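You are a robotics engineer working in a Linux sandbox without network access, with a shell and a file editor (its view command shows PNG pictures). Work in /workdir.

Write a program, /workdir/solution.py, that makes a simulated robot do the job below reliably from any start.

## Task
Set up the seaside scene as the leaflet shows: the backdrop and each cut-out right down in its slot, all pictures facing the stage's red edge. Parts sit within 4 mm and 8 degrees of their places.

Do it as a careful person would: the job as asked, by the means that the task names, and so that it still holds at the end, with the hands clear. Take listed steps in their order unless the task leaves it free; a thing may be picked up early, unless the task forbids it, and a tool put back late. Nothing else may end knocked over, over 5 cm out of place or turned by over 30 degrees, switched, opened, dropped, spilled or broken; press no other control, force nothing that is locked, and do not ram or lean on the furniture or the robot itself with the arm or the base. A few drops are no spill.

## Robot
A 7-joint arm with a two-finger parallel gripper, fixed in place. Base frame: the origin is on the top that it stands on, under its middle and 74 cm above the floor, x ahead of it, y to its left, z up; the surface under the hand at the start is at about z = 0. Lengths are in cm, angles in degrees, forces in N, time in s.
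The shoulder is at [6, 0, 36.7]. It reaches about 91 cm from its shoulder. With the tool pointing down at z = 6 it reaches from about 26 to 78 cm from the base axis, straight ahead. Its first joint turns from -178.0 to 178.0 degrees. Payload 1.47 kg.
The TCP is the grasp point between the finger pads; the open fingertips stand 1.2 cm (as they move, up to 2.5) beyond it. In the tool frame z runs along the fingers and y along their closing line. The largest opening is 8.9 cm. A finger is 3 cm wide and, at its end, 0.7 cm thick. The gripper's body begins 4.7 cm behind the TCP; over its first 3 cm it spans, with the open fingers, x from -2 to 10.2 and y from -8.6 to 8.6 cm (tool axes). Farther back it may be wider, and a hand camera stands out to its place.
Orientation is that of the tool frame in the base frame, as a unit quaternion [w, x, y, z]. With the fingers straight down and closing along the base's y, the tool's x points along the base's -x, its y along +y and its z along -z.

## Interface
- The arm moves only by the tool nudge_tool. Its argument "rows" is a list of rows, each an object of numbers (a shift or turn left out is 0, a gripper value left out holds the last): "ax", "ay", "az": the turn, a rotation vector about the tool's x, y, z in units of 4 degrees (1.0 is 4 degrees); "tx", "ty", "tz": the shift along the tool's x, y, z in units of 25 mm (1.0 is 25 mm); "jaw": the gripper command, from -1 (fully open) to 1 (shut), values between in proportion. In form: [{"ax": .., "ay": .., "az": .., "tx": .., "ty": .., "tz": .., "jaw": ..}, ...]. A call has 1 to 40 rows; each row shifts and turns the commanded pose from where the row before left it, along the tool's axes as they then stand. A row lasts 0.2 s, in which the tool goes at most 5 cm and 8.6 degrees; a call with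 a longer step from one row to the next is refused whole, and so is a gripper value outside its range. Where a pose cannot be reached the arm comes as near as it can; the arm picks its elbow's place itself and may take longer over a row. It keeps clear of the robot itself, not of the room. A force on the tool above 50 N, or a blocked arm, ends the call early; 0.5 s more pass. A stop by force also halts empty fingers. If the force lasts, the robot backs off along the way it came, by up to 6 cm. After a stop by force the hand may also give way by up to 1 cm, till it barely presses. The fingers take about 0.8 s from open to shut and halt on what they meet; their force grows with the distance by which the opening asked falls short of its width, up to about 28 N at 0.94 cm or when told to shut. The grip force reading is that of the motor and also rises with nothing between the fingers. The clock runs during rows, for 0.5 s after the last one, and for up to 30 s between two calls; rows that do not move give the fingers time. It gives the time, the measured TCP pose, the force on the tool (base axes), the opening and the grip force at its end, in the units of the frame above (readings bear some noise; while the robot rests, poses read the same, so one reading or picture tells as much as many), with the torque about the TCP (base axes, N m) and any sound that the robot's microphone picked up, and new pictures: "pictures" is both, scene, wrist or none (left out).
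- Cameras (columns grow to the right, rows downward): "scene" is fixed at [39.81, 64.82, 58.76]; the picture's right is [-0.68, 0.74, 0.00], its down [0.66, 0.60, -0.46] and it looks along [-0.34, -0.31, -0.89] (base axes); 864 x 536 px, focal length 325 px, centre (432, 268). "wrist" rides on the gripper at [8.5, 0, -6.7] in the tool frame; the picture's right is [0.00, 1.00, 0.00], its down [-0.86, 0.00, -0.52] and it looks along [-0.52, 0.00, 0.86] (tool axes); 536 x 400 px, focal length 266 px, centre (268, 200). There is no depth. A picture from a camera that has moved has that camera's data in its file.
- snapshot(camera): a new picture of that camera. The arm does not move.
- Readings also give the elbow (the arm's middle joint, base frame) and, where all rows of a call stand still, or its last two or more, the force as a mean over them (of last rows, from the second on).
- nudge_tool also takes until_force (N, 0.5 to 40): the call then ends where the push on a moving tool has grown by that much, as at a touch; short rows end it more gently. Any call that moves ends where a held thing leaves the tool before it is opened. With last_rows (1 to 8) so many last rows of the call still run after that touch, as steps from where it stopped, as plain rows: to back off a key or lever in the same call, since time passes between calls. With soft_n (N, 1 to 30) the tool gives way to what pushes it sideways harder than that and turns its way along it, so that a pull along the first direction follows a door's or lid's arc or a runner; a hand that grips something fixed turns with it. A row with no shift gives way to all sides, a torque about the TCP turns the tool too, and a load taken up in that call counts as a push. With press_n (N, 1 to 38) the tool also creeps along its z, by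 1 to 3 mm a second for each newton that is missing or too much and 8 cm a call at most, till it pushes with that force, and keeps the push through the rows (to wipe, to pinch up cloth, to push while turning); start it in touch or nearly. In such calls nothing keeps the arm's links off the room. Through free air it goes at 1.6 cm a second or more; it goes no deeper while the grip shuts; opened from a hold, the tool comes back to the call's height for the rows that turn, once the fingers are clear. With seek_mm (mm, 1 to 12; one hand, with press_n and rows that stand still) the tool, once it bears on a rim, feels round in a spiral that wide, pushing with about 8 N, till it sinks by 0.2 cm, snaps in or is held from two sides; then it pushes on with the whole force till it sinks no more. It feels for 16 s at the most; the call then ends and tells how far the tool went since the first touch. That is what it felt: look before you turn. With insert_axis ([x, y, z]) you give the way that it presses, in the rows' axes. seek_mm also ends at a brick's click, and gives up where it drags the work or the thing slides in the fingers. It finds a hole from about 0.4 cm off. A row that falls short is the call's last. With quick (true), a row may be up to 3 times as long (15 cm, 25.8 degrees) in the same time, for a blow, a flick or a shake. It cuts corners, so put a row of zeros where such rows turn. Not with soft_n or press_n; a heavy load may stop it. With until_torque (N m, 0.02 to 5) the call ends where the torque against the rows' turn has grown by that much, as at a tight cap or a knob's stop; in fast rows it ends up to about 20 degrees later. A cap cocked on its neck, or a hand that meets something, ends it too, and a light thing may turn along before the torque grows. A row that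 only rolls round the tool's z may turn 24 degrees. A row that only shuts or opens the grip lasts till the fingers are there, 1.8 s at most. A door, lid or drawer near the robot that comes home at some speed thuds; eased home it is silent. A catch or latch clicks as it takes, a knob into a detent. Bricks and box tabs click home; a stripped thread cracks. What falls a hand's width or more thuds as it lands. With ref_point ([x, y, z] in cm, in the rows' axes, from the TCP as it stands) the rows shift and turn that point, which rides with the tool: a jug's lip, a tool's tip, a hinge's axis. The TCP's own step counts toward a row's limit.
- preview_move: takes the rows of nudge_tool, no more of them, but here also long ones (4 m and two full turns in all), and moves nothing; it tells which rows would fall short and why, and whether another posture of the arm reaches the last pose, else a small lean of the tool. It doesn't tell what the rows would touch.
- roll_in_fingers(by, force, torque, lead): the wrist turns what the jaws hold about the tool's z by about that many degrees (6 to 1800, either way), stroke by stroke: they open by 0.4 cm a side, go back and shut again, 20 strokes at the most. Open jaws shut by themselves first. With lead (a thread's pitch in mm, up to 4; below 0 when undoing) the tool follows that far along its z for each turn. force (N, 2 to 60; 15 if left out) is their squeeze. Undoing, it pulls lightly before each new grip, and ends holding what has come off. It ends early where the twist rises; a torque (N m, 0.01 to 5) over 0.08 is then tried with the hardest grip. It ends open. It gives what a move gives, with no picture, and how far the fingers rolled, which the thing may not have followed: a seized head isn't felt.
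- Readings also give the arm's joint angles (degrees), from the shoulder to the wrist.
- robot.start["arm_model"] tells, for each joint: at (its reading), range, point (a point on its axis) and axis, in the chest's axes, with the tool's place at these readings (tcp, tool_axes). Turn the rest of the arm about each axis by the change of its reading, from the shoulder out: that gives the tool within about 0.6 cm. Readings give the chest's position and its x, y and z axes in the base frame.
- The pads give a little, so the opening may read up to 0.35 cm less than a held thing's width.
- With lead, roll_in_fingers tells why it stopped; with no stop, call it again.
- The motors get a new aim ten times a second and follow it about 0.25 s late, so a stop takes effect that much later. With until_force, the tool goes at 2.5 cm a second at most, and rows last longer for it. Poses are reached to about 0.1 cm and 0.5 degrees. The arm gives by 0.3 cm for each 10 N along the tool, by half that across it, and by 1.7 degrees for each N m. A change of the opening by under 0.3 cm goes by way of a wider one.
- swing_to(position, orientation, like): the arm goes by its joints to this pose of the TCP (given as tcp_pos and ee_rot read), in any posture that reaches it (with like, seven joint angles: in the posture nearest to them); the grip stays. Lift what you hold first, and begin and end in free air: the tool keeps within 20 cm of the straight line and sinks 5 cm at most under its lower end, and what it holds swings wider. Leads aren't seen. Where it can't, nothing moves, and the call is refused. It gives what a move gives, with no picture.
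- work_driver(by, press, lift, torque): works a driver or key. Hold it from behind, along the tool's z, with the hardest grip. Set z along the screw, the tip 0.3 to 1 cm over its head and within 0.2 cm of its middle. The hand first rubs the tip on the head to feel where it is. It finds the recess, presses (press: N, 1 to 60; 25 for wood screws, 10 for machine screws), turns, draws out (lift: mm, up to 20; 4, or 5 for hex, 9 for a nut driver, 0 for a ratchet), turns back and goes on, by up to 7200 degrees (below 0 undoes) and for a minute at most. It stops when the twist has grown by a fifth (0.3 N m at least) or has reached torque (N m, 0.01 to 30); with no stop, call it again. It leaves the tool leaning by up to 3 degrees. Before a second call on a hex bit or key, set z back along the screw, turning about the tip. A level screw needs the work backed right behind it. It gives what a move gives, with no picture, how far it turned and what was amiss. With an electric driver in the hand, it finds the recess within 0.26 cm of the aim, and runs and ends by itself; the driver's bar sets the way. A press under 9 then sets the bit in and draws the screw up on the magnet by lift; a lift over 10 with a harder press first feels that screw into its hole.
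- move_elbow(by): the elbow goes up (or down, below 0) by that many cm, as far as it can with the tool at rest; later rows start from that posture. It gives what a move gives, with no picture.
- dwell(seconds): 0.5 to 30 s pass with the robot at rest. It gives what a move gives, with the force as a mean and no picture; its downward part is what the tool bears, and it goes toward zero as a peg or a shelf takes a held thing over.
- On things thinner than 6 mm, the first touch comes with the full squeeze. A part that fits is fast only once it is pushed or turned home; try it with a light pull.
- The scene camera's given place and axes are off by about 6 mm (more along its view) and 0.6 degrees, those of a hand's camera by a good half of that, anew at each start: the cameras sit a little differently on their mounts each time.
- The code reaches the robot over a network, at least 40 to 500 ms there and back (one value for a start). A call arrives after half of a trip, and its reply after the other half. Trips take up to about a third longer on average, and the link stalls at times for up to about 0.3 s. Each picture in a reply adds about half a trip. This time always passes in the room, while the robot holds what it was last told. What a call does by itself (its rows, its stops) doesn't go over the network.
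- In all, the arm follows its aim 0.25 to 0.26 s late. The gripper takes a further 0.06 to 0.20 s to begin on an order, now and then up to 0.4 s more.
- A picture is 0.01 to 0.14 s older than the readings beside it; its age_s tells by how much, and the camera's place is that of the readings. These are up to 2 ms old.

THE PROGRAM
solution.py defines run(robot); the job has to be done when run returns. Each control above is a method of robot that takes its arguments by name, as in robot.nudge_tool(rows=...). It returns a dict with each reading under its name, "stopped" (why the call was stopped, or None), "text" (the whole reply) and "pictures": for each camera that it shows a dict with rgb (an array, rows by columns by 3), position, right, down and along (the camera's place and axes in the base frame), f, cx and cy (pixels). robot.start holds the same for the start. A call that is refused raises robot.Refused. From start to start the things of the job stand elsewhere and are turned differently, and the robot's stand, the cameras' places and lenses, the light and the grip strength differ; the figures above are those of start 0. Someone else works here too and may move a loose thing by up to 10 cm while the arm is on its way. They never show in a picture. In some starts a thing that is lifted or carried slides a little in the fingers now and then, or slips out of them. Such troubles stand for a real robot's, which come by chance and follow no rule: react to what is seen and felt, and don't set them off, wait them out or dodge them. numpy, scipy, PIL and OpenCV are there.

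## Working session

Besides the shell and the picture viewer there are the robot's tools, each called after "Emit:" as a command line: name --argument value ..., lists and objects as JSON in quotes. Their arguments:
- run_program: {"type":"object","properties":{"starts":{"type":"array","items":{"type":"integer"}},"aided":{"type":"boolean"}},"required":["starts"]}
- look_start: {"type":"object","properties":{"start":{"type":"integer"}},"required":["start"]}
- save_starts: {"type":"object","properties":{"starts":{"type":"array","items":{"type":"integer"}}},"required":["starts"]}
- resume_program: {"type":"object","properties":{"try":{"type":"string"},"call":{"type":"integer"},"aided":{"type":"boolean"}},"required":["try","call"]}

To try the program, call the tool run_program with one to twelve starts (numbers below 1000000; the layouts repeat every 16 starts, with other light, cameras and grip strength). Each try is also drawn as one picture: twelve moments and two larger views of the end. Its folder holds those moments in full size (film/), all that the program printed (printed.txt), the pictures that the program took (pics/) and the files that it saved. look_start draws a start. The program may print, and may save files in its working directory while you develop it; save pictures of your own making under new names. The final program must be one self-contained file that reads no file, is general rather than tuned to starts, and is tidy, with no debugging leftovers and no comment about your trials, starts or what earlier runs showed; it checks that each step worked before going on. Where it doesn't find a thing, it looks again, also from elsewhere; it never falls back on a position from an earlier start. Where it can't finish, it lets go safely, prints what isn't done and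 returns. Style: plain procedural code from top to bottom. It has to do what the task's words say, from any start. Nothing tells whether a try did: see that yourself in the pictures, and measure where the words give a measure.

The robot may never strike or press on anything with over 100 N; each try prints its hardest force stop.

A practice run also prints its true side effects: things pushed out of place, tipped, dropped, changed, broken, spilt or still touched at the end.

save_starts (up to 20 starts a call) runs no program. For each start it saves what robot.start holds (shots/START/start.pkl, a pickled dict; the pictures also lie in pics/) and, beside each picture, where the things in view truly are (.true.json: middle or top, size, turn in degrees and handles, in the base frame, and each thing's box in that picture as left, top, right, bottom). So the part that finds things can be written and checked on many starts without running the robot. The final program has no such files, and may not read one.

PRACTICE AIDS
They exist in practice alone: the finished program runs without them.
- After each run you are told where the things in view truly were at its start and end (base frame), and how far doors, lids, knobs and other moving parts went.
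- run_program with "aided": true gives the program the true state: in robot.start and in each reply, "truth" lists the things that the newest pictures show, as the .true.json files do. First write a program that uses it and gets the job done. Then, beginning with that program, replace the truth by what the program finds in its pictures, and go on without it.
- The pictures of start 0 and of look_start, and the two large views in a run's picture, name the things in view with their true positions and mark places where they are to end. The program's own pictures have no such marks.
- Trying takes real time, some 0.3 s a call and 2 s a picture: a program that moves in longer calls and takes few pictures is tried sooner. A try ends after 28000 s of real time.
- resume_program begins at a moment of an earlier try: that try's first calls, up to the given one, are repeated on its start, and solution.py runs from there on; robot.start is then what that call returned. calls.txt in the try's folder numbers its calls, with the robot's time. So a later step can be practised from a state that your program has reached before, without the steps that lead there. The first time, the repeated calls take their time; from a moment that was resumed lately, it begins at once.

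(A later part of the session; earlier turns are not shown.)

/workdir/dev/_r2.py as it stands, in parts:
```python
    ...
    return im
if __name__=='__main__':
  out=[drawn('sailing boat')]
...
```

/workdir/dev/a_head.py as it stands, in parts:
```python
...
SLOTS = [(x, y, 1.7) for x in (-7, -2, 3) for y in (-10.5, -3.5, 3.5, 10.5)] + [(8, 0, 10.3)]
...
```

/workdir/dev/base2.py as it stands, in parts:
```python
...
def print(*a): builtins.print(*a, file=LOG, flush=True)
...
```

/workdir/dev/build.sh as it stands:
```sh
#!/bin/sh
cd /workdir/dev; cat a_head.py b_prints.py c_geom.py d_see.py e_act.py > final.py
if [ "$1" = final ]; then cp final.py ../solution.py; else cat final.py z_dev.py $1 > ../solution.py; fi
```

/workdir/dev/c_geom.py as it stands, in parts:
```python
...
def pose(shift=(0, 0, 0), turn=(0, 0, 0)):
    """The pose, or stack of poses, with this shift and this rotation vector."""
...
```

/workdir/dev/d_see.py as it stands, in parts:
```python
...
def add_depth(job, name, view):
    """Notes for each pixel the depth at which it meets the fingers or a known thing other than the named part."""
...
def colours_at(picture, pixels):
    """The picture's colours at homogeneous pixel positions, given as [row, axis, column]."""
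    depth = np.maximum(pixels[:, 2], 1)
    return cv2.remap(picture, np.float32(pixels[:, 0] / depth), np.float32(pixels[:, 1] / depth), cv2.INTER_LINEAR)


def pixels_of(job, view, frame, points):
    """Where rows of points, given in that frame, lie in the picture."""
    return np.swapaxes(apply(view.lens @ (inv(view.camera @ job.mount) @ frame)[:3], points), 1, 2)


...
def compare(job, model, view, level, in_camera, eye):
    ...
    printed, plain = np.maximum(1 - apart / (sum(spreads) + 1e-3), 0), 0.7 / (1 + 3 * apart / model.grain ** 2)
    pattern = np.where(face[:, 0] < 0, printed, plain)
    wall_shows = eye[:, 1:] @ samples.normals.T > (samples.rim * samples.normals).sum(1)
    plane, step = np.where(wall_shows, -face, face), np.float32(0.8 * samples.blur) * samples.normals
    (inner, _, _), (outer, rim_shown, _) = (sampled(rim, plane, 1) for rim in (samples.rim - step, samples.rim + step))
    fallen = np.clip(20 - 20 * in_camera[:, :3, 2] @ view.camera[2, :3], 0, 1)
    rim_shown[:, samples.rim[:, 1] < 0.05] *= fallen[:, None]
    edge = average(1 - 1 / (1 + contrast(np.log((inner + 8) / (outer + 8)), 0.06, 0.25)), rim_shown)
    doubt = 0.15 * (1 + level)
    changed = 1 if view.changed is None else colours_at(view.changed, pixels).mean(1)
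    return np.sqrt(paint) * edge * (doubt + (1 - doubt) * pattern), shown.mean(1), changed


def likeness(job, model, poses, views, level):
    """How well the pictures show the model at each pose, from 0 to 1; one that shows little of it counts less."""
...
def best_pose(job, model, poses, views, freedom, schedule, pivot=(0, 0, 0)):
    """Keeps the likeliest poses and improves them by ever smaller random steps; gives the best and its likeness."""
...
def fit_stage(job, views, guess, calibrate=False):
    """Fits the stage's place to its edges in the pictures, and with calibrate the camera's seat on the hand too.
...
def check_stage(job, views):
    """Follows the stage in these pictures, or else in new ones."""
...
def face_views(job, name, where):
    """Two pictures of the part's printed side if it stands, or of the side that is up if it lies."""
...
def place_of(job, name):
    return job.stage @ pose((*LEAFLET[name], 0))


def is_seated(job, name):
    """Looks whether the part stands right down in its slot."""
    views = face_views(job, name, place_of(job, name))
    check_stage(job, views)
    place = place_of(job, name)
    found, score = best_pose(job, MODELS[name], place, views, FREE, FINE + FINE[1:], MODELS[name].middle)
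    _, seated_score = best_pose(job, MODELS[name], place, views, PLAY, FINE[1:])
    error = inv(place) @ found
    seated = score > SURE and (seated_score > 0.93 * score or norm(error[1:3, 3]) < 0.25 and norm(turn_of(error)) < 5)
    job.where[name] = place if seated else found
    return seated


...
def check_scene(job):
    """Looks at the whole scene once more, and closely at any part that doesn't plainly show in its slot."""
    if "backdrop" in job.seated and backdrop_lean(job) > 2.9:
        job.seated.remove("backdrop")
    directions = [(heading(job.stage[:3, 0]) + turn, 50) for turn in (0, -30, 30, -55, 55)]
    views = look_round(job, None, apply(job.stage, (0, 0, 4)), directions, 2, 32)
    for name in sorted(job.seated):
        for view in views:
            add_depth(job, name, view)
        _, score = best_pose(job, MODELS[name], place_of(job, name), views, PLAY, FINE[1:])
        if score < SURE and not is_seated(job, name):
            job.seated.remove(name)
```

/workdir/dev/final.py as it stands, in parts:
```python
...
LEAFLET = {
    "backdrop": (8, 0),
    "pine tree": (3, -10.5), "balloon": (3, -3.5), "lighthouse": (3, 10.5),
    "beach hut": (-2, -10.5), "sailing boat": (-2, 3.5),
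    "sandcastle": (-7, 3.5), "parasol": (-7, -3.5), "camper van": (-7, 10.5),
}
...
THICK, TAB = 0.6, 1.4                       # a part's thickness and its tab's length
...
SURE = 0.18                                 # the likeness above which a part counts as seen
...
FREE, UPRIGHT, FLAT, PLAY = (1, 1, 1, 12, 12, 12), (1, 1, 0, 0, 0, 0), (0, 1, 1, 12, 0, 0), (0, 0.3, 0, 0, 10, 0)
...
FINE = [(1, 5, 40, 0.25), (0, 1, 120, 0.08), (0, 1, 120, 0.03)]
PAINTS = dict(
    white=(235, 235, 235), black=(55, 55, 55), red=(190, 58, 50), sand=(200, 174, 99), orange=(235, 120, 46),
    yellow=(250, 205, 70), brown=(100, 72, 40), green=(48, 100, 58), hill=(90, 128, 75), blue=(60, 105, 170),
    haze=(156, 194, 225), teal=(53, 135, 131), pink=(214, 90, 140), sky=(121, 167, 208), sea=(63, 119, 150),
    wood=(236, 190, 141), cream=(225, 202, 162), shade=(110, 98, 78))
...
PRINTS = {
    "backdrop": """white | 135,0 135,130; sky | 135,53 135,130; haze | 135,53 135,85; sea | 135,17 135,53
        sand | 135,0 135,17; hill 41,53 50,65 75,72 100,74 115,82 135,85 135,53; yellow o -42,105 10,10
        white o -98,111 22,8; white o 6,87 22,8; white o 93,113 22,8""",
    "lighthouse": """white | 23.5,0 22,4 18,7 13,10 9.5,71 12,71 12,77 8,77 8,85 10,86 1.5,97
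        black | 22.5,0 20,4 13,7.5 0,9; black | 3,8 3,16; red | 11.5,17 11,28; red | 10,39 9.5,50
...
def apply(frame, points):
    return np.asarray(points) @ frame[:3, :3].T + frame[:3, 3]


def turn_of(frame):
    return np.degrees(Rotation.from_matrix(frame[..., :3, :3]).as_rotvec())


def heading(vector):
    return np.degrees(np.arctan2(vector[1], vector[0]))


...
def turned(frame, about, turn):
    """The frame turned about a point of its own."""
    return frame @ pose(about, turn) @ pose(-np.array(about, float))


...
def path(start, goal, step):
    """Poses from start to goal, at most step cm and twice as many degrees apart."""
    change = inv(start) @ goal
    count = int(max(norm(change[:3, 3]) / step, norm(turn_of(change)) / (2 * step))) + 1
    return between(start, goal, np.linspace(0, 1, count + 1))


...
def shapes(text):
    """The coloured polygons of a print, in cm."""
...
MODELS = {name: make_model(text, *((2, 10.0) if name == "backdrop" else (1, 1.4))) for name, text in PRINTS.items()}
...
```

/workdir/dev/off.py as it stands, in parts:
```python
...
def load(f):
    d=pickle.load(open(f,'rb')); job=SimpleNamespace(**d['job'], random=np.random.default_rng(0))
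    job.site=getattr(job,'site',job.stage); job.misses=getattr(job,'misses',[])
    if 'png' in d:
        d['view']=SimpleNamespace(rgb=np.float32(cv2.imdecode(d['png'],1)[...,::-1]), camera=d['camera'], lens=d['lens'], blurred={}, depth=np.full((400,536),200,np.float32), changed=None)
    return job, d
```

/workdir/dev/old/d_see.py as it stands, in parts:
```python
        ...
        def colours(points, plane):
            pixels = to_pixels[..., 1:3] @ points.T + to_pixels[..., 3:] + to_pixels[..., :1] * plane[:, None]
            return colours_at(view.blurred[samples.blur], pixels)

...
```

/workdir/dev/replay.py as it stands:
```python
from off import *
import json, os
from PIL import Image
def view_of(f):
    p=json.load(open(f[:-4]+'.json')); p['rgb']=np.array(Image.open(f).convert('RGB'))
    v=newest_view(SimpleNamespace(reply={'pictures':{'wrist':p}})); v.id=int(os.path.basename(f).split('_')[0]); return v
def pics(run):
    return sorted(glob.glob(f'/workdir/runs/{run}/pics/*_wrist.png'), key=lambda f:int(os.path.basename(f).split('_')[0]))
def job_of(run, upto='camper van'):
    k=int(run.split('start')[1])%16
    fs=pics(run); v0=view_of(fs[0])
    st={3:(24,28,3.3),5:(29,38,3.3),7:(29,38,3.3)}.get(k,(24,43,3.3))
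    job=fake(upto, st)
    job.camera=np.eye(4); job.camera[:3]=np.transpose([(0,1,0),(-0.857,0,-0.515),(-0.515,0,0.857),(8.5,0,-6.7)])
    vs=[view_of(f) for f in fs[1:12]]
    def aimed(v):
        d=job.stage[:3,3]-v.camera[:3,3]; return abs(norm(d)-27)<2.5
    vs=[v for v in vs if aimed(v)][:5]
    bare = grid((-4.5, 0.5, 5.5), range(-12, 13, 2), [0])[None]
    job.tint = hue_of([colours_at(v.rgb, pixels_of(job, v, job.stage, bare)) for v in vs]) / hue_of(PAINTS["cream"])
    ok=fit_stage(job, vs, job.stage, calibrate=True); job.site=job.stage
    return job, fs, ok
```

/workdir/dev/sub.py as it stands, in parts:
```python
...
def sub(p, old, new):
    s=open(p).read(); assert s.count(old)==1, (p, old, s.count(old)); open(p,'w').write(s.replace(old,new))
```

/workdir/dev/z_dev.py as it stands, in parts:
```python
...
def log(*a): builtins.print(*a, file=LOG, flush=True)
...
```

```bash
cd /workdir; cat > dev/terms.py <<'E'
from replay import *
import inspect
src=inspect.getsource(F.compare).replace("    doubt = 0.15","    TERMS[:] = [paint, edge, pattern]\n    doubt = 0.15")
F.TERMS=[]; exec(src,F.__dict__)
def terms(job,m,p,v):
    F.TERMS[:]=[[np.nan]]*3; s=likeness(job,m,p[None],[v],0)[0]; return [s]+[float(t[0]) for t in F.TERMS]
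def pairs(run):
    """(job, name, kind, pose, [views]) for the face views of a nominal run"""
    job,fs,ok=job_of(run); vs=[view_of(f) for f in fs]; out=[]; done=set()
    for a,b in zip(vs,vs[1:]):
        for name,m in MODELS.items():
            for kind,p in (('rack',job.racks[name]),('slot',place_of(job,name))):
                c=np.append(apply(p,m.middle),1); D=16+8*m.grain
                def aimed(v):
                    q=inv(v.camera)@c; d=norm(q[:3])
                    return min(abs(d-D),abs(d-D-8))<1.5 and abs(q[0])<1.3 and abs(q[1]+d*np.sin(.25))<1.3
                if aimed(a) and aimed(b) and (name,kind) not in done:
                    done.add((name,kind))
                    j=SimpleNamespace(**vars(job)); j.where={}; before=True
                    for n in LEAFLET:
                        if n==name: before=False; j.where[n]=p
                        else: j.where[n]=place_of(job,n) if before else job.racks[n]
                    out.append((j,name,kind,p,[a,b]))
    return out
if __name__=='__main__':
  res=[]
  for run in sys.argv[2:]:
    for job,name,kind,p,vs in pairs(run):
        m=MODELS[name]
        for v in vs: add_depth(job,name,v)
        f,s=best_pose(job,m,p,vs,FREE,FINE+FINE[1:],m.middle)
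        res.append((run,name,kind,s,np.nanmean([terms(job,m,f,v) for v in vs],0)[1:]))
  pickle.dump(res,open(sys.argv[1],'wb'))
E
cat > dev/terms_show.py <<'E'
import pickle,sys,numpy as np
np.set_printoptions(precision=2,suppress=True,linewidth=200)
res=sum((pickle.load(open(f,'rb')) for f in sys.argv[1:]),[])
for kind in ('rack','slot'):
  for name in dict.fromkeys(r[1] for r in res):
    R=[r for r in res if r[1]==name and r[2]==kind]
    if not R: continue
    S=np.array([[r[3],*r[4]] for r in R])
    print(f"{kind} {name:13s} n{len(R)} min {S.min(0)} med {np.median(S,0)} worst {R[S[:,0].argmin()][0]}")
E
cd dev; time ( ./py terms.py /tmp/t1.pkl 032_start48 032_start49 032_start50 032_start51 032_start52 032_start53 & ./py terms.py /tmp/t2.pkl 033_start54 033_start55 033_start56 033_start57 033_start58 033_start59; wait ); ./py terms_show.py /tmp/t1.pkl /tmp/t2.pkl
```

```text
rack backdrop      n12 min [0.51 0.66 0.83 0.82] med [0.54 0.7  0.86 0.86] worst 032_start50
rack pine tree     n12 min [0.33 0.61 0.64 0.71] med [0.4  0.66 0.7  0.78] worst 033_start55
rack balloon       n12 min [0.47 0.65 0.69 0.92] med [0.53 0.71 0.75 0.95] worst 033_start55
rack lighthouse    n12 min [0.34 0.55 0.61 0.83] med [0.41 0.62 0.68 0.89] worst 033_start55
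rack beach hut     n12 min [0.35 0.61 0.62 0.79] med [0.47 0.7  0.73 0.87] worst 033_start55
rack sailing boat  n12 min [0.31 0.4  0.71 0.66] med [0.38 0.5  0.77 0.74] worst 033_start56
rack sandcastle    n12 min [0.33 0.64 0.63 0.69] med [0.37 0.7  0.67 0.74] worst 033_start56
rack parasol       n12 min [0.33 0.5  0.59 0.85] med [0.4  0.56 0.68 0.88] worst 033_start55
rack camper van    n12 min [0.38 0.57 0.7  0.78] med [0.47 0.65 0.76 0.84] worst 032_start51
slot backdrop      n12 min [0.46 0.61 0.82 0.78] med [0.5  0.65 0.84 0.8 ] worst 033_start56
slot pine tree     n12 min [0.3  0.59 0.57 0.73] med [0.38 0.63 0.65 0.78] worst 033_start55
slot balloon       n12 min [0.46 0.67 0.7  0.92] med [0.52 0.7  0.74 0.94] worst 033_start55
slot lighthouse    n12 min [0.33 0.53 0.59 0.84] med [0.41 0.59 0.67 0.89] worst 033_start55
slot beach hut     n12 min [0.34 0.55 0.61 0.8 ] med [0.44 0.62 0.71 0.87] worst 033_start55
slot sailing boat  n12 min [0.18 0.35 0.47 0.61] med [0.27 0.43 0.62 0.7 ] worst 033_start55
slot sandcastle    n12 min [0.23 0.55 0.44 0.72] med [0.31 0.63 0.55 0.77] worst 033_start55
slot parasol       n12 min [0.25 0.45 0.47 0.83] med [0.34 0.51 0.59 0.87] worst 033_start55
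slot camper van    n12 min [0.24 0.55 0.45 0.78] med [0.34 0.62 0.57 0.83] worst 033_start55
real	1m51.685s
user	3m18.817s
sys	0m15.650s
```

```bash
cd /workdir/dev; cat > _r3.py <<'E'
from terms import *
S=100
def rect(job,v,where):
    ys=np.arange(3.4,-3.4,-1/S); zs=np.arange(8,-0.6,-1/S)
    P=np.stack(np.broadcast_arrays(-THICK/2, ys[None], zs[:,None]),-1)
    return colours_at(v.rgb, pixels_of(job,v,where,P))/job.tint
data=[]
for run in [os.path.basename(r) for r in sorted(glob.glob('/workdir/runs/03[23]_*'))]:
    data+=[(run,)+p for p in pairs(run)]
for d in data:
    for v in d[5]: add_depth(d[1],d[2],v); v.rgb=np.uint8(v.rgb); v.depth=np.float16(v.depth)
pickle.dump(data,open('/tmp/pairs.pkl','wb'))
acc={'rack':[], 'slot':[]}
for run,job,name,kind,p,vs in data:
    if name!='sailing boat': continue
    m=MODELS[name]; v=vs[0]; v.rgb=np.float32(v.rgb); v.depth=np.float32(v.depth)
    f,s=best_pose(job,m,p,[v],FREE,FINE+FINE[1:],m.middle)
    im=rect(job,v,f); acc[kind].append(im*235/im[560:600,380:480].mean())
ims=[np.mean(acc[k],0) for k in acc]
pickle.dump(ims,open('/tmp/boat.pkl','wb'))
for im in ims:
    for lab,(x,y) in dict(left=(-10,28),right=(10,22),blue=(9,33),hull=(0,9),sea=(0,2),mast=(0,40),flag=(3,66),deck=(-12,14)).items():
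        print(lab, np.round(im[int(800-10*y)-4:int(800-10*y)+4,int(340+10*x)-3:int(340+10*x)+3].mean((0,1))),end='; ')
    print()
out=np.clip(np.hstack(ims),0,255).astype(np.uint8).copy()
for k in range(2):
    for x in range(-30,31,10): cv2.line(out,(k*680+340+10*x,0),(k*680+340+10*x,860),(0,255,0),1)
    for y in range(0,80,10): cv2.line(out,(0,800-10*y),(1360,800-10*y),(0,255,0),1)
cv2.imwrite('/tmp/b.png',out[...,::-1])
E
./py _r3.py
```

```text
left [250. 232. 207.]; right [247. 235. 222.]; blue [ 60.  87. 136.]; hull [136.  47.  34.]; sea [ 73.  81. 105.]; mast [123. 102.  80.]; flag [184.  61.  48.]; deck [242. 228. 217.]; 
left [258. 235. 203.]; right [252. 237. 217.]; blue [ 69.  96. 142.]; hull [132.  48.  36.]; sea [ 69.  78. 101.]; mast [139. 112.  84.]; flag [200. 103.  90.]; deck [245. 225. 208.]; 
```

View /tmp/b.png

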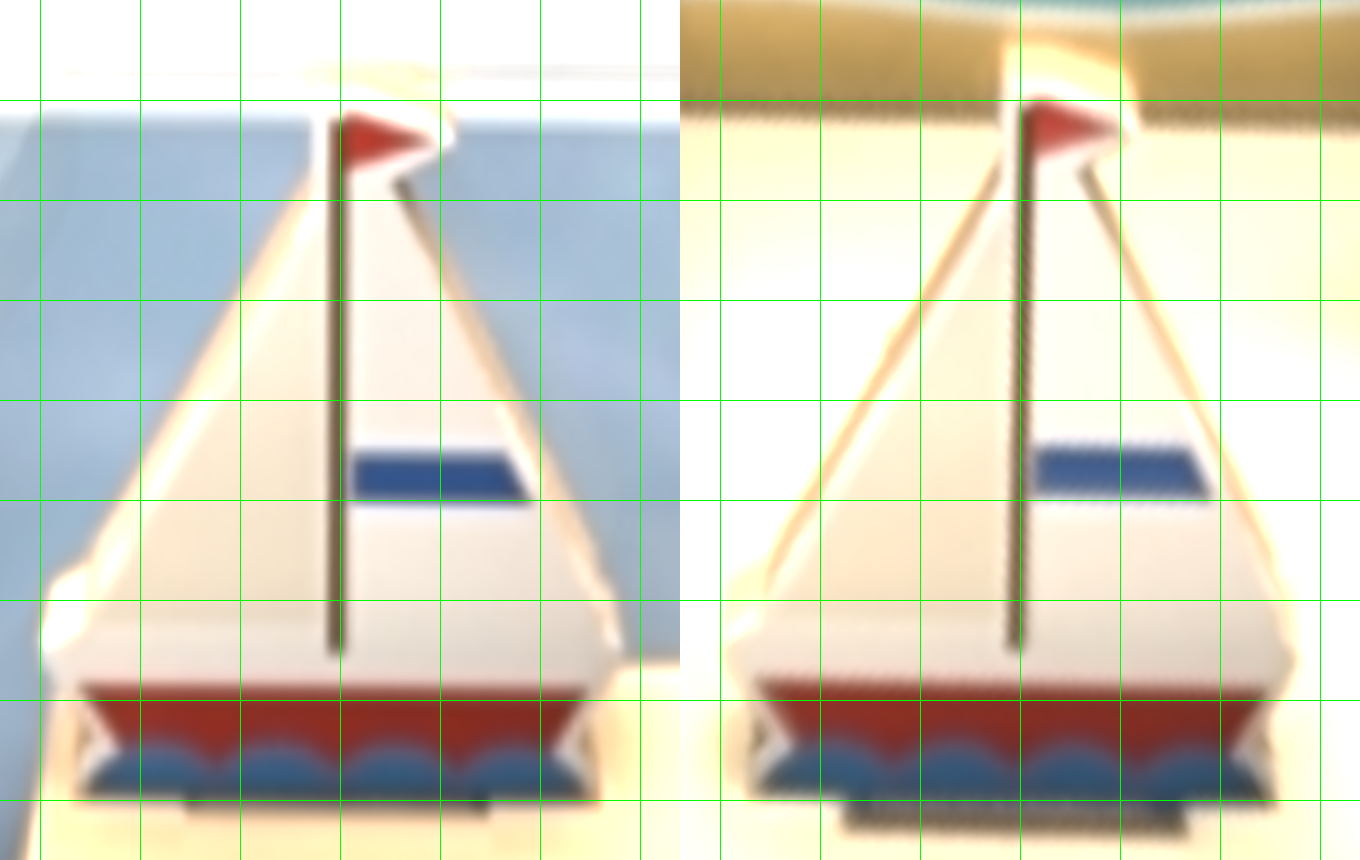

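```bash
cd /workdir/dev; cat > _r4.py <<'E'
from terms import *
data=pickle.load(open('/tmp/pairs.pkl','rb'))
# least-squares paints per part
for name,m in MODELS.items():
    polys=list(shapes(PRINTS[name])); paints=list(dict.fromkeys(p for p,_ in polys))
    pts=m.levels[0].points*[-1,1]; lab=np.zeros(len(pts),int)
    for p,poly in polys:
        ins=np.array([cv2.pointPolygonTest(np.float32(poly),tuple(map(float,q)),True) for q in pts])
        lab[ins>-0.08]=-1; lab[ins>0.08]=paints.index(p)
    acc=[]
    for run,job,n,kind,p,vs in data:
        if n!=name: continue
        v=SimpleNamespace(**vars(vs[0])); v.rgb=np.float32(v.rgb); v.depth=np.float32(v.depth); v.blurred={}
        f,s=best_pose(job,m,p,[v],FREE,FINE[1:],m.middle)
        c=colours_at(v.rgb,pixels_of(job,v,f,[m.face+[-.3,0,0]]))[0]/job.tint
        acc.append(c*m.levels[0].colours.mean()/c.mean())
    c=np.median(acc,0)
    print(name,'; '.join(f"{p} {PAINTS[p]}->{tuple(np.int32(np.median(c[lab==i],0)).tolist())} n{(lab==i).sum()}" for i,p in enumerate(paints) if (lab==i).sum()>3))
E
./py _r4.py
```

```text
backdrop white (235, 235, 235)->(234, 230, 229) n18; sky (121, 167, 208)->(119, 166, 202) n132; haze (156, 194, 225)->(167, 194, 210) n100; sea (63, 119, 150)->(69, 127, 148) n136; sand (200, 174, 99)->(167, 139, 85) n52; hill (90, 128, 75)->(95, 123, 95) n32
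lighthouse white (235, 235, 235)->(237, 224, 212) n125; black (55, 55, 55)->(76, 66, 55) n65; red (190, 58, 50)->(175, 53, 42) n139; sand (200, 174, 99)->(232, 199, 104) n19
balloon white (235, 235, 235)->(208, 189, 183) n53; orange (235, 120, 46)->(242, 117, 38) n151; yellow (250, 205, 70)->(269, 200, 63) n72; red (190, 58, 50)->(205, 59, 46) n44; brown (100, 72, 40)->(116, 78, 50) n13
pine tree white (235, 235, 235)->(255, 242, 223) n23; green (48, 100, 58)->(49, 88, 53) n342; hill (90, 128, 75)->(88, 108, 55) n25
sailing boat white (235, 235, 235)->(250, 232, 212) n276; red (190, 58, 50)->(130, 50, 44) n72; blue (60, 105, 170)->(58, 82, 108) n34; brown (100, 72, 40)->(119, 98, 76) n4
beach hut white (235, 235, 235)->(224, 215, 204) n67; black (55, 55, 55)->(63, 70, 76) n42; blue (60, 105, 170)->(66, 107, 163) n107; haze (156, 194, 225)->(160, 188, 215) n45; brown (100, 72, 40)->(99, 83, 81) n16
camper van white (235, 235, 235)->(271, 257, 245) n60; teal (53, 135, 131)->(62, 138, 131) n144; sand (200, 174, 99)->(143, 120, 86) n15; haze (156, 194, 225)->(165, 207, 228) n49; black (55, 55, 55)->(36, 46, 43) n15
sandcastle white (235, 235, 235)->(259, 240, 219) n35; sand (200, 174, 99)->(207, 167, 88) n304; brown (100, 72, 40)->(99, 68, 27) n15; red (190, 58, 50)->(172, 81, 67) n4
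parasol white (235, 235, 235)->(261, 225, 230) n105; pink (214, 90, 140)->(233, 97, 142) n122; sand (200, 174, 99)->(153, 126, 80) n50; yellow (250, 205, 70)->(189, 151, 70) n4
```

```bash
cd /workdir/dev; mkdir -p old5; cp a_head.py b_prints.py c_geom.py d_see.py e_act.py z_dev.py old5/; grep -n "PAINTS = " -A5 a_head.py b_prints.py | head; grep -n '"sailing boat": """' -A3 b_prints.py
cat > _r5.py <<'E'
from terms import *
data=pickle.load(open('/tmp/pairs.pkl','rb'))
res=[]; neg=[]
rng=np.random.default_rng(0)
for run,job,name,kind,p,vs in data:
    for v in vs: v.rgb=np.float32(v.rgb); v.depth=np.float32(v.depth); v.blurred={}
    m=MODELS[name]
    f,s=best_pose(job,m,p,vs,FREE,FINE+FINE[1:],m.middle)
    res.append((run,name,kind,s,np.nanmean([terms(job,m,f,v) for v in vs],0)[1:]))
    if name!='backdrop' and kind=='slot':
        for other in rng.choice([n for n in MODELS if n not in (name,'backdrop')],2,replace=False):
            o=MODELS[other]; f,s=best_pose(job,o,p,vs,FREE,FINE+FINE[1:],o.middle); neg.append((s,other,'on '+name))
        for dx,dy in ((-5,0),(0,7),(0,-7)):
            q=p@pose((dx,dy,0)); xy=tuple(np.round((inv(job.stage)@q)[:2,3],1))
            if xy in [(x,y) for x,y,_ in SLOTS] and not any(norm((w-q)[:3,3])<1 for w in job.where.values()):
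                f,s=best_pose(job,m,q,vs,FREE,FINE+FINE[1:],m.middle); neg.append((s,name,'empty'))
    for v in vs: v.rgb=None; v.blurred={}
pickle.dump(res,open(sys.argv[1],'wb'))
neg.sort(reverse=True)
print('false, other part',[(round(float(s),2),str(a),b) for s,a,b in neg if b!='empty'][:5]); print('false, empty',[(round(float(s),2),a) for s,a,b in neg if b=='empty'][:5], len(neg))
E
./py _r5.py /tmp/old.pkl
```

```text
a_head.py:39:PAINTS = dict(
a_head.py-40-    white=(235, 235, 235), black=(55, 55, 55), red=(190, 58, 50), sand=(200, 174, 99), orange=(235, 120, 46),
a_head.py-41-    yellow=(250, 205, 70), brown=(100, 72, 40), green=(48, 100, 58), hill=(90, 128, 75), blue=(60, 105, 170),
a_head.py-42-    haze=(156, 194, 225), teal=(53, 135, 131), pink=(214, 90, 140), sky=(121, 167, 208), sea=(63, 119, 150),
a_head.py-43-    wood=(236, 190, 141), cream=(225, 202, 162), shade=(110, 98, 78))
a_head.py-44-
17:    "sailing boat": """white 26,0 26,4 24,6.5 28.5,14 27.5,17 5.5,62 11,66 0,71 -2,70 -2,60 -29,16 -29,13 -24,6.5 \
18-            -26,4 -26,0
19-        red | 21.5,4 26,12; blue | 25,0 24,4.5; blue 1.5,30 19.5,30 17,35 1.5,35; brown | 1,15 1,68
20-        red 1,63 9.5,66 1,69""",
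false, other part [(0.11, 'sandcastle', 'on parasol'), (0.11, 'sandcastle', 'on parasol'), (0.1, 'sailing boat', 'on beach hut'), (0.1, 'sandcastle', 'on parasol'), (0.09, 'sailing boat', 'on beach hut')]
false, empty [(0.11, 'pine tree'), (0.04, 'sailing boat'), (0.04, 'sailing boat'), (0.04, 'sailing boat'), (0.04, 'sailing boat')] 360
```

```bash
cd /workdir/dev; cat sub.py; (./py ev_search.py 2 024_start4 024_start5 024_start6 024_start7 024_start8 024_start9 025_start10 025_start11 025_start3 025_start5 025_start7 > /tmp/s_old1.txt 2>&1 & ./py ev_search.py 2 030_start19 030_start2 030_start5 030_start9 031_start13 031_start19 031_start2 031_start5 023_start2 023_start3 023_start4 023_start5 > /tmp/s_old2.txt 2>&1; wait); wc -l /tmp/s_old*.txt; tail -3 /tmp/s_old1.txt
```

```text
A,C,D,E_,Z=('/workdir/dev/'+n for n in ('a_head.py','c_geom.py','d_see.py','e_act.py','z_dev.py'))
def sub(p, old, new):
    s=open(p).read(); assert s.count(old)==1, (p, old, s.count(old)); open(p,'w').write(s.replace(old,new))
Still running in the background as job /tmp/bash_jobs.1000/21767cf27bfc (pid 8974).
```

```bash
ls /tmp/bash_jobs.1000/21767cf27bfc; cat /tmp/bash_jobs.1000/21767cf27bfc/rc 2>/dev/null; pgrep -af ev_search | cut -c1-120; wc -l /tmp/s_old*.txt; tail -n 3 /tmp/s_old1.txt; cd /workdir; cmp solution.py dev/final_032.py && echo same
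```

```text
pid
rc
stderr
stdout
waiter
0
  11 /tmp/s_old1.txt
  46 /tmp/s_old2.txt
  57 total
025_start3 197 backdrop off 3 | 0.198 0.129 err 0.9 tilt 5/4  17s
025_start5 73 backdrop off 4 | 0.329 0.323 err 0.2 tilt 77/90 back 20s
025_start7 75 backdrop off 4 | 0.508 0.504 err 0.2 tilt 89/90  20s
same
```

```bash
cd /workdir/dev; cat > _e1.py <<'E'
from sub import *
B='/workdir/dev/b_prints.py'
sub(A,"white=(235, 235, 235)","white=(245, 233, 220)")
sub(A,"    wood=(236, 190, 141), cream=(225, 202, 162), shade=(110, 98, 78))",
      "    wood=(236, 190, 141), cream=(225, 202, 162), shade=(110, 98, 78), ivory=(248, 229, 202), rust=(135, 50, 42),\n    navy=(58, 84, 115))")
sub(B,"""        red | 21.5,4 26,12; blue | 25,0 24,4.5; blue 1.5,30 19.5,30 17,35 1.5,35; brown | 1,15 1,68
        red 1,63 9.5,66 1,69\"\"\"""","""        rust | 21,4 26,12; navy | 25.5,0 22,4.5; navy 1.5,30 19.5,30 17,35 1.5,35; ivory -1,18 -24,18 -1,58
        brown | 0.8,15 0.8,68; red 1,63 9.5,66 1,69\"\"\"""")
E
./py _e1.py; cat a_head.py b_prints.py c_geom.py d_see.py e_act.py > final.py; time ./py _r5.py /tmp/new.pkl; ./py terms_show.py /tmp/new.pkl
```

```text
false, other part [(0.12, 'sandcastle', 'on parasol'), (0.11, 'sandcastle', 'on parasol'), (0.1, 'sandcastle', 'on parasol'), (0.1, 'sandcastle', 'on parasol'), (0.1, 'sandcastle', 'on parasol')]
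false, empty [(0.12, 'pine tree'), (0.08, 'sailing boat'), (0.07, 'sailing boat'), (0.07, 'sailing boat'), (0.07, 'sailing boat')] 360
rack backdrop      n12 min [0.52 0.68 0.83 0.82] med [0.54 0.69 0.86 0.86] worst 033_start57
rack pine tree     n12 min [0.34 0.63 0.63 0.73] med [0.41 0.67 0.7  0.79] worst 033_start55
rack balloon       n12 min [0.48 0.67 0.69 0.92] med [0.53 0.72 0.75 0.94] worst 033_start55
rack lighthouse    n12 min [0.34 0.56 0.61 0.84] med [0.42 0.62 0.68 0.89] worst 033_start55
rack beach hut     n12 min [0.35 0.6  0.62 0.79] med [0.46 0.7  0.74 0.87] worst 033_start55
rack sailing boat  n12 min [0.43 0.67 0.7  0.81] med [0.52 0.75 0.77 0.88] worst 033_start55
rack sandcastle    n12 min [0.34 0.66 0.63 0.7 ] med [0.37 0.72 0.67 0.73] worst 033_start56
rack parasol       n12 min [0.35 0.54 0.59 0.86] med [0.41 0.6  0.68 0.89] worst 033_start55
rack camper van    n12 min [0.39 0.59 0.7  0.79] med [0.47 0.66 0.77 0.84] worst 032_start51
slot backdrop      n12 min [0.46 0.61 0.82 0.77] med [0.5  0.65 0.84 0.8 ] worst 033_start56
slot pine tree     n12 min [0.31 0.62 0.57 0.75] med [0.39 0.66 0.66 0.8 ] worst 033_start55
slot balloon       n12 min [0.47 0.69 0.7  0.92] med [0.52 0.72 0.74 0.94] worst 033_start55
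slot lighthouse    n12 min [0.35 0.59 0.59 0.85] med [0.43 0.65 0.67 0.9 ] worst 033_start55
slot beach hut     n12 min [0.35 0.59 0.61 0.81] med [0.45 0.65 0.71 0.87] worst 033_start55
slot sailing boat  n12 min [0.28 0.67 0.47 0.8 ] med [0.41 0.73 0.62 0.88] worst 033_start55
slot sandcastle    n12 min [0.24 0.58 0.44 0.73] med [0.31 0.66 0.55 0.77] worst 033_start55
slot parasol       n12 min [0.26 0.52 0.47 0.84] med [0.36 0.58 0.59 0.88] worst 033_start55
slot camper van    n12 min [0.25 0.59 0.45 0.78] med [0.35 0.64 0.57 0.83] worst 033_start55
real	3m24.732s
user	3m19.617s
sys	0m5.036s
```

```bash
cd /workdir/dev; (nohup ./py ev_search.py 2 024_start4 024_start5 024_start6 024_start7 024_start8 024_start9 025_start10 025_start11 025_start3 025_start5 025_start7 030_start19 030_start2 030_start5 030_start9 031_start13 031_start19 031_start2 031_start5 023_start2 023_start3 023_start4 023_start5 > /tmp/s_new.txt 2>&1 &) ; cat > _r6.py <<'E'
from replay import *
run='033_start57'; job,fs,ok=job_of(run); name='balloon'; m=MODELS[name]; p=place_of(job,name)
leans=np.arange(-7,7.1,0.25)
for f in fs:
    v=view_of(f)
    if v.id<150: continue
    add_depth(job,name,v)
    s=likeness(job,m,np.array([turned(p,(0,0,-0.9),(0,l,0)) for l in leans]),[v],0)
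    d=apply(p,m.middle)-v.camera[:3,3]
    if s.max()>0.15: print(v.id, np.round([heading(d), np.degrees(np.arcsin(-d[2]/norm(d))),norm(d)]), leans[s.argmax()], round(s.max(),2), round(s[28],2))
E
./py _r6.py; cd ..; grep -h "is_seated .* True" runs/*/log.txt | sed -E 's/.*is_seated (.*) True.*tilt ([0-9]+).*/\1 \2/' | sort | uniq -c | awk '$NF>0' | head -40
```

```text
179 [ 0. 40. 24.] 4.25 0.48 0.32
182 [30. 58. 24.] 3.25 0.44 0.16
189 [58. 26. 34.] 1.75 0.24 0.06
226 [-37.  34.  28.] 4.0 0.42 0.17
230 [-35.  57.  25.] 3.75 0.41 0.14
235 [53. 31. 36.] 2.25 0.37 0.18
238 [32. 39. 28.] 2.25 0.45 0.3
257 [-17.  65.  12.] 3.0 0.46 0.18
273 [17. 29. 28.] 2.25 0.44 0.38
276 [40. 42. 28.] 2.75 0.4 0.2
281 [49. 29. 28.] 2.5 0.48 0.18
284 [71. 36. 32.] 2.0 0.26 0.04
317 [-16.  30.  28.] 4.25 0.45 0.34
320 [-2. 50. 25.] 4.75 0.37 0.2
365 [-58.  27.  21.] 3.5 0.28 0.06
381 [-14.  24.  32.] 4.75 0.3 0.23
384 [-2. 41. 27.] 6.0 0.19 0.09
388 [-50.  17.  44.] 4.25 0.41 0.04
413 [-36.  45.  17.] 3.75 0.4 0.15
427 [ 0. 25. 31.] 6.5 0.43 0.4
430 [17. 40. 29.] 3.75 0.33 0.25
433 [-43.  18.  39.] 4.5 0.44 0.09
467 [-26.  22.  34.] 5.5 0.39 0.15
477 [-8. 45. 34.] 5.5 0.39 0.23
481 [-33.  44.  34.] 4.25 0.35 0.17
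      1 [114 t134 9s] is_seated pine tree True 
      1 [115 t142 10s] is_seated pine tree True 
      1 [152 t190 8s] is_seated balloon True 
      1 [153 t181 9s] is_seated balloon True 
      1 [200 t256 8s] is_seated lighthouse True 
      1 [210 t255 14s] is_seated lighthouse True 
      1 [245 t307 10s] is_seated beach hut True 
      1 [286 t358 8s] is_seated sailing boat True 
      1 [291 t308 11s] is_seated beach hut True 
      1 [337 t413 8s] is_seated sandcastle True 
      1 [343 t362 9s] is_seated sailing boat True 
      1 [377 t464 9s] is_seated parasol True 
      1 [415 t514 9s] is_seated camper van True 
      1 [64 t81 8s] is_seated backdrop True 
      1 [669 t626 9s] is_seated sandcastle True 
      1 [70 t83 8s] is_seated backdrop True 
      1 [716 t685 11s] is_seated parasol True 
      1 [769 t736 8s] is_seated camper van True 
      2 backdrop 2
      1 balloon 1
      1 balloon 2
      1 balloon 3
      1 camper van 3
```

```bash
cd /workdir/dev; cat > _r7.py <<'E'
from terms import *
data=pickle.load(open('/tmp/pairs.pkl','rb'))
out={}
for run,job,name,kind,p,vs in data:
    if kind!='slot': continue
    for v in vs: v.rgb=np.float32(v.rgb); v.depth=np.float32(v.depth); v.blurred={}
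    fit_stage(job,vs,job.stage); p=place_of(job,name)
    m=MODELS[name]
    f,s=best_pose(job,m,p,vs,FREE,FINE+FINE[1:],m.middle)
    _,s0=best_pose(job,m,p,vs,PLAY,FINE[1:])
    g,s1=best_pose(job,m,p,vs,PLAY,FINE[1:],(0,0,-1))
    e=inv(p)@f
    out.setdefault(name,[]).append((run[-2:],np.round(apply(e,m.middle)-m.middle,2),round(turn_of(e)[1],1),round(turn_of(inv(p)@g)[1],1),np.round(apply(inv(p)@g,m.middle)-m.middle,2),round(s0/s,2)))
    for v in vs: v.rgb=None; v.blurred={}
for n,o in out.items():
    print(n)
    print('  free x',[float(a[1][0]) for a in o]); print('  play x',[float(a[4][0]) for a in o]); print('  ratio',[float(a[5]) for a in o])
E
time ./py _r7.py
```

```text
backdrop
  free x [0.13, -0.06, -0.04, -0.01, 0.01, 0.14, -0.0, 0.02, -0.01, -0.07, 0.14, -0.25]
  play x [0.03, 0.01, 0.05, 0.04, 0.03, 0.04, 0.06, 0.05, 0.05, 0.03, 0.04, -0.19]
  ratio [0.91, 0.96, 0.89, 0.94, 0.96, 0.89, 0.91, 0.91, 0.89, 0.94, 0.89, 0.95]
pine tree
  free x [0.03, 0.04, 0.03, 0.06, 0.01, 0.03, 0.03, 0.05, -0.0, 0.03, 0.02, -0.0]
  play x [0.02, 0.03, 0.06, 0.02, 0.03, 0.02, 0.05, 0.1, 0.07, 0.04, 0.03, 0.05]
  ratio [0.95, 0.95, 0.93, 0.97, 0.93, 0.95, 0.93, 0.91, 0.92, 0.93, 0.95, 0.94]
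balloon
  free x [0.07, 0.08, 0.03, 0.07, 0.05, 0.05, 0.08, 0.19, 0.06, 0.3, 0.05, 0.08]
  play x [0.08, 0.07, 0.09, 0.08, 0.08, 0.08, 0.11, 0.18, 0.09, 0.34, 0.08, 0.11]
  ratio [0.99, 0.98, 0.98, 0.98, 1.0, 0.99, 0.99, 0.98, 0.99, 0.97, 0.98, 0.98]
lighthouse
  free x [0.09, -0.01, 0.02, 0.01, -0.01, 0.03, 0.03, 0.05, 0.02, -0.03, -0.02, 0.02]
  play x [0.02, -0.02, 0.02, 0.01, -0.0, 0.01, 0.01, 0.03, 0.01, -0.0, 0.04, 0.03]
  ratio [0.99, 0.99, 0.99, 0.99, 1.0, 0.99, 0.99, 0.99, 0.99, 0.99, 0.97, 1.0]
beach hut
  free x [0.02, 0.01, 0.02, 0.06, 0.07, 0.02, 0.06, 0.0, 0.02, 0.03, 0.03, 0.09]
  play x [-0.01, -0.0, -0.01, 0.02, -0.01, -0.01, 0.02, 0.02, 0.0, 0.0, 0.01, 0.03]
  ratio [0.97, 0.97, 0.98, 0.95, 0.95, 0.98, 0.97, 0.96, 0.97, 0.97, 0.97, 0.95]
sailing boat
  free x [0.0, 0.0, 0.21, 0.03, 0.05, 0.01, 0.16, 0.18, 0.05, 0.05, 0.06, 0.03]
  play x [-0.03, -0.02, 0.01, -0.03, -0.02, -0.03, -0.02, 0.01, -0.02, 0.0, 0.01, -0.03]
  ratio [0.97, 0.96, 0.94, 0.95, 0.97, 0.99, 0.92, 0.93, 0.97, 0.96, 0.96, 0.97]
sandcastle
  free x [0.03, -0.04, 0.08, 0.07, 0.1, 0.06, -0.03, 0.06, -0.01, 0.04, 0.08, 0.05]
  play x [0.03, 0.0, 0.04, 0.02, 0.01, 0.01, 0.01, 0.03, 0.01, 0.03, 0.03, 0.03]
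  ratio [0.98, 1.0, 0.95, 0.97, 0.95, 0.98, 0.97, 0.97, 0.99, 0.98, 0.97, 0.97]
parasol
  free x [-0.02, -0.02, -0.01, 0.01, 0.03, -0.04, 0.02, 0.04, 0.0, -0.06, 0.03, -0.01]
  play x [0.03, 0.02, 0.03, 0.05, 0.03, 0.04, 0.04, 0.05, 0.04, 0.02, 0.05, 0.03]
  ratio [0.99, 0.99, 0.99, 0.99, 1.0, 0.96, 0.99, 1.0, 1.0, 0.95, 0.98, 0.99]
camper van
  free x [0.03, -0.01, 0.02, 0.04, 0.08, 0.01, 0.02, 0.08, -0.01, -0.01, 0.04, 0.01]
  play x [0.02, -0.03, 0.0, -0.02, 0.01, -0.01, -0.02, 0.02, -0.03, -0.02, 0.02, -0.02]
  ratio [0.98, 0.99, 0.99, 0.97, 0.96, 0.99, 0.99, 0.96, 0.98, 0.99, 0.98, 0.99]
real	1m28.499s
user	1m20.578s
sys	0m4.791s
```

```bash
cd /workdir/dev; grep -H "is_seated .* True.*tilt [1-9]" ../runs/*/log.txt | cut -c1-170; grep -h backdrop_lean ../runs/*/log.txt | cut -c1-130; cat > _r8.py <<'E'
from replay import *
for run in [os.path.basename(r) for r in sorted(glob.glob('/workdir/runs/03[23]_*'))]:
    job,fs,ok=job_of(run); job.where={n:place_of(job,n) for n in LEAFLET}; job.seated=set(LEAFLET)
    vs=[view_of(f) for f in fs[-22:]]
    c=np.append(apply(job.stage,(0,0,4)),1)
    def aimed(v):
        q=inv(v.camera)@c; d=norm(q[:3]); return min(abs(d-32),abs(d-40))<1.5 and abs(q[0])<1.3 and abs(q[1]+d*np.sin(.25))<1.3
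    i=[k for k,v in enumerate(vs) if aimed(v)][-2:]
    fit_stage(job,[vs[i[0]-1]],job.stage); views=[vs[k] for k in i]; o=[]
    for name,m in MODELS.items():
        for v in views: add_depth(job,name,v)
        p=place_of(job,name); f,s=best_pose(job,m,p,views,PLAY,FINE[1:],(0,0,-1))
        o.append(f"{name[:4]} {s:.2f} {apply(inv(p)@f,m.middle)[0]:+.2f}")
    print(run[-2:],' | '.join(o),flush=True)
E
time ./py _r8.py; wc -l /tmp/s_new.txt
```

```text
../runs/016_start1/log.txt:[315 t497 9s] is_seated balloon True | true [26.9, 39.5, 7.3] yaw -90.0 tilt 1 foot 1.9
../runs/017_start12/log.txt:[157 t208 8s] is_seated balloon True | true [26.8, 39.5, 7.3] yaw -90.0 tilt 3 foot 1.9
../runs/018_start12/log.txt:[178 t223 7s] is_seated balloon True | true [26.8, 39.5, 7.3] yaw -90.0 tilt 2 foot 1.9
../runs/019_start0/log.txt:[156 t233 7s] is_seated backdrop True | true [31.8, 43.0, 9.1] yaw -90.0 tilt 2 foot 1.9
../runs/026_start10/log.txt:[148 t279 10s] is_seated backdrop True | true [32.2, 43.0, 9.1] yaw -90.0 tilt 2 foot 1.9
../runs/030_start9/log.txt:[791 t1332 12s] is_seated camper van True | true [17.1, 53.4, 4.7] yaw -90.0 tilt 3 foot 1.9
[771 t1266 6s] backdrop_lean 0.5 | true [32.0, 42.9, 9.1] yaw -90.0 tilt 0 foot 1.9
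[903 t1380 6s] backdrop_lean 0.25 | true [32.0, 28.0, 9.1] yaw -90.0 tilt 0 foot 1.9
[1264 t1859 9s] backdrop_lean 0.25 | true [32.0, 28.0, 9.1] yaw -90.0 tilt 0 foot 1.9
[730 t1029 9s] backdrop_lean 0.5 | true [32.0, 42.9, 9.1] yaw -90.0 tilt 0 foot 1.9
[690 t919 6s] backdrop_lean 0.5 | true [37.0, 38.1, 9.1] yaw -90.0 tilt 0 foot 1.9
48 back 0.49 -0.26 | ligh 0.40 -0.01 | ball 0.43 +0.12 | pine 0.33 -0.00 | sail 0.36 -0.06 | beac 0.36 -0.02 | camp 0.29 -0.01 | sand 0.21 +0.00 | para 0.31 -0.00
49 back 0.50 -0.24 | ligh 0.41 -0.02 | ball 0.45 +0.10 | pine 0.36 +0.07 | sail 0.36 -0.02 | beac 0.37 +0.02 | camp 0.30 -0.03 | sand 0.24 +0.01 | para 0.33 +0.02
50 back 0.42 -0.23 | ligh 0.33 +0.04 | ball 0.38 +0.15 | pine 0.28 +0.02 | sail 0.27 -0.02 | beac 0.27 -0.03 | camp 0.23 +0.03 | sand 0.16 +0.04 | para 0.27 +0.00
51 back 0.50 -0.24 | ligh 0.37 -0.05 | ball 0.46 +0.09 | pine 0.32 +0.02 | sail 0.30 -0.10 | beac 0.33 -0.01 | camp 0.27 -0.07 | sand 0.22 -0.03 | para 0.27 -0.01
52 back 0.47 -0.26 | ligh 0.33 -0.03 | ball 0.41 +0.09 | pine 0.30 +0.04 | sail 0.28 -0.06 | beac 0.30 -0.04 | camp 0.25 -0.02 | sand 0.18 -0.03 | para 0.27 -0.01
53 back 0.49 -0.23 | ligh 0.38 +0.00 | ball 0.45 +0.11 | pine 0.33 +0.05 | sail 0.35 -0.04 | beac 0.35 -0.03 | camp 0.27 -0.02 | sand 0.22 -0.00 | para 0.32 +0.01
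54 back 0.50 -0.24 | ligh 0.34 +0.01 | ball 0.41 +0.17 | pine 0.28 +0.06 | sail 0.27 -0.02 | beac 0.27 +0.00 | camp 0.26 -0.00 | sand 0.17 -0.01 | para 0.28 +0.03
55 back 0.45 -0.25 | ligh 0.26 +0.07 | ball 0.37 +0.25 | pine 0.22 +0.13 | sail 0.20 +0.15 | beac 0.20 +0.02 | camp 0.17 +0.04 | sand 0.12 +0.03 | para 0.20 +0.04
56 back 0.45 -0.24 | ligh 0.27 +0.03 | ball 0.38 +0.16 | pine 0.24 +0.14 | sail 0.22 +0.00 | beac 0.22 +0.01 | camp 0.20 -0.00 | sand 0.14 +0.01 | para 0.22 +0.02
57 back 0.47 -0.19 | ligh 0.40 +0.03 | ball 0.42 +0.44 | pine 0.35 +0.10 | sail 0.35 +0.04 | beac 0.35 +0.04 | camp 0.31 -0.00 | sand 0.22 +0.07 | para 0.31 +0.03
58 back 0.52 -0.18 | ligh 0.42 +0.10 | ball 0.46 +0.17 | pine 0.36 +0.08 | sail 0.34 +0.04 | beac 0.35 +0.05 | camp 0.30 +0.06 | sand 0.21 +0.06 | para 0.32 +0.06
59 back 0.47 -0.27 | ligh 0.31 +0.02 | ball 0.40 +0.13 | pine 0.29 -0.01 | sail 0.27 -0.06 | beac 0.28 -0.04 | camp 0.22 -0.02 | sand 0.17 -0.01 | para 0.25 -0.03
29 /tmp/s_new.txt
real	1m22.860s
user	1m17.051s
sys	0m4.194s
```

```bash
cd /workdir/dev; cat > _e2.py <<'E'
from sub import *
sub(D,'''def is_seated(job, name):
    """Looks whether the part stands right down in its slot."""
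    views = face_views(job, name, place_of(job, name))
    check_stage(job, views)
    place = place_of(job, name)
    found, score = best_pose(job, MODELS[name], place, views, FREE, FINE + FINE[1:], MODELS[name].middle)
    _, seated_score = best_pose(job, MODELS[name], place, views, PLAY, FINE[1:])
    error = inv(place) @ found
    seated = score > SURE and (seated_score > 0.93 * score or norm(error[1:3, 3]) < 0.25 and norm(turn_of(error)) < 5)
''','''def slot_likeness(job, name, views):
    """How well the pictures show the part in its slot, within the play that it has there; 0 if it leans over."""
    model, place = MODELS[name], place_of(job, name)
    found, score = best_pose(job, model, place, views, PLAY, FINE[1:], (0, 0, -1))
    return score if abs(apply(inv(place) @ found, model.middle)[0]) < 0.28 * model.grain else 0


def is_seated(job, name):
    """Looks whether the part stands right down in its slot."""
    views = face_views(job, name, place_of(job, name))
    check_stage(job, views)
    place = place_of(job, name)
    found, score = best_pose(job, MODELS[name], place, views, FREE, FINE + FINE[1:], MODELS[name].middle)
    error = inv(place) @ found
    close = norm(error[1:3, 3]) < 0.25 and norm(turn_of(error)) < 5
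    seated = score > 0.85 * SURE and slot_likeness(job, name, views) > (0.7 if close else 0.93) * score
''')
sub(D,'''        _, score = best_pose(job, MODELS[name], place_of(job, name), views, PLAY, FINE[1:])
        if score < SURE and not is_seated(job, name):''','''        if slot_likeness(job, name, views) < SURE and not is_seated(job, name):''')
E
./py _e2.py; sleep 420; wc -l /tmp/s_new.txt
```

```text
57 /tmp/s_new.txt
```

```bash
cd /workdir/dev; cat > /tmp/cmp.py <<'E'
import re
def rd(*fs):
    d={}
    for f in fs:
        for l in open(f):
            m=re.match(r'(\S+ \d+) (.*) off (\d+) \| (\S+) (\S+) err (\S+) tilt (\S+)',l)
            if m: d[m[1]]=(m[2],int(m[3]),float(m[4]),float(m[5]),float(m[6]),m[7])
    return d
a=rd('/tmp/s_old1.txt','/tmp/s_old2.txt'); b=rd('/tmp/s_new.txt')
print('found old',sum(v[4]<1 and v[2]>.108 for v in a.values()),'new',sum(v[4]<1 and v[2]>.108 for v in b.values()),'of',len(a))
print('false old',sorted((v[3] for v in a.values() if v[4]>2),reverse=True)[:5],'new',sorted((v[3] for v in b.values() if v[4]>2),reverse=True)[:5])
for k in a:
    if (a[k][4]<1)!=(b[k][4]<1) or a[k][0].startswith('sail'): print(k,a[k],b[k][2:])
E
python3 /tmp/cmp.py; cat a_head.py b_prints.py c_geom.py d_see.py e_act.py > final.py
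(timeout 500 ./py terms.py /tmp/t3.pkl 013_start1 013_start10 013_start11 013_start12 013_start2 013_start3 013_start4 013_start5 013_start6 013_start7 013_start8 013_start9 2>&1 | tail -3 & timeout 500 ./py terms.py /tmp/t4.pkl 010_start13 010_start14 010_start15 010_start16 010_start17 010_start18 010_start20 010_start21 010_start22 022_start35 022_start37 030_start19 2>&1 | tail -3; wait); ./py terms_show.py /tmp/t3.pkl /tmp/t4.pkl
```

```text
found old 36 new 37 of 57
false old [0.203, 0.172, 0.12, 0.116, 0.086] new [0.22, 0.199, 0.12, 0.117, 0.09]
030_start2 386 ('lighthou', 1, 0.282, 0.282, 1.0, '112/114') (0.302, 0.303, 0.9, '113/114')
030_start2 948 ('camper v', 1, 0.172, 0.171, 1.5, '101/90') (0.174, 0.186, 0.5, '62/90')
030_start5 423 ('sailing ', 10, 0.157, 0.172, 19.0, '13/0') (0.203, 0.386, 0.1, '15/0')
030_start5 656 ('camper v', 11, 0.16, 0.195, 0.6, '104/90') (0.155, 0.22, 2.2, '85/90')
031_start2 129 ('pine tre', 11, 0.174, 0.417, 0.7, '5/0') (0.171, 0.423, 1.0, '6/0')
031_start5 376 ('sailing ', 3, 0.206, 0.259, 0.1, '29/30') (0.215, 0.274, 0.1, '29/30')
  File "/workdir/dev/final.py", line 606, in fit_stage
    across = np.concatenate([normals[good, 0] == 0 for _, good, _ in sightings])
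ValueError: need at least one array to concatenateTraceback (most recent call last):
  File "/workdir/dev/terms_show.py", line 3, in <module>
    res=sum((pickle.load(open(f,'rb')) for f in sys.argv[1:]),[])
  File "/workdir/dev/terms_show.py", line 3, in <genexpr>
    res=sum((pickle.load(open(f,'rb')) for f in sys.argv[1:]),[])
                         ~~~~^^^^^^^^
FileNotFoundError: [Errno 2] No such file or directory: '/tmp/t4.pkl'
```

```bash
cd /workdir/dev; ./py terms_show.py /tmp/t3.pkl | cut -c1-110; cat scen.sh; cat > _reseat.py <<'E'

_bl = backdrop_lean; _sl = slot_likeness; FORCED = set()
def backdrop_lean(job):
    r = _bl(job)
    if 'back' not in FORCED: FORCED.add('back'); log('FORCE backdrop reseat'); return 4
    return r
def slot_likeness(job, name, views):
    r = _sl(job, name, views); log('   slot_likeness', name, round(float(r), 3))
    if name in ('balloon', 'lighthouse') and name not in FORCED: FORCED.add(name); log('FORCE reseat', name); return 0
    if name == 'pine tree' and len(job.seated) > 6 and sum(1 for f in FORCED if f.startswith('pine')) < 2: FORCED.add(f'pine{len(FORCED)}'); log('FORCE reseat', name); return 0
    return r
E
sh build.sh _reseat.py; tail -n 12 ../solution.py | head -3
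```

```text
#!/bin/sh
cd /workdir; (cat dev/exp_drop3.py; echo "SCENARIO = $1"; echo "$2") > dev/_scen.py; dev/build.sh _scen.py
    except Exception: log(traceback.format_exc()); raise

_bl = backdrop_lean; _sl = slot_likeness; FORCED = set()
```

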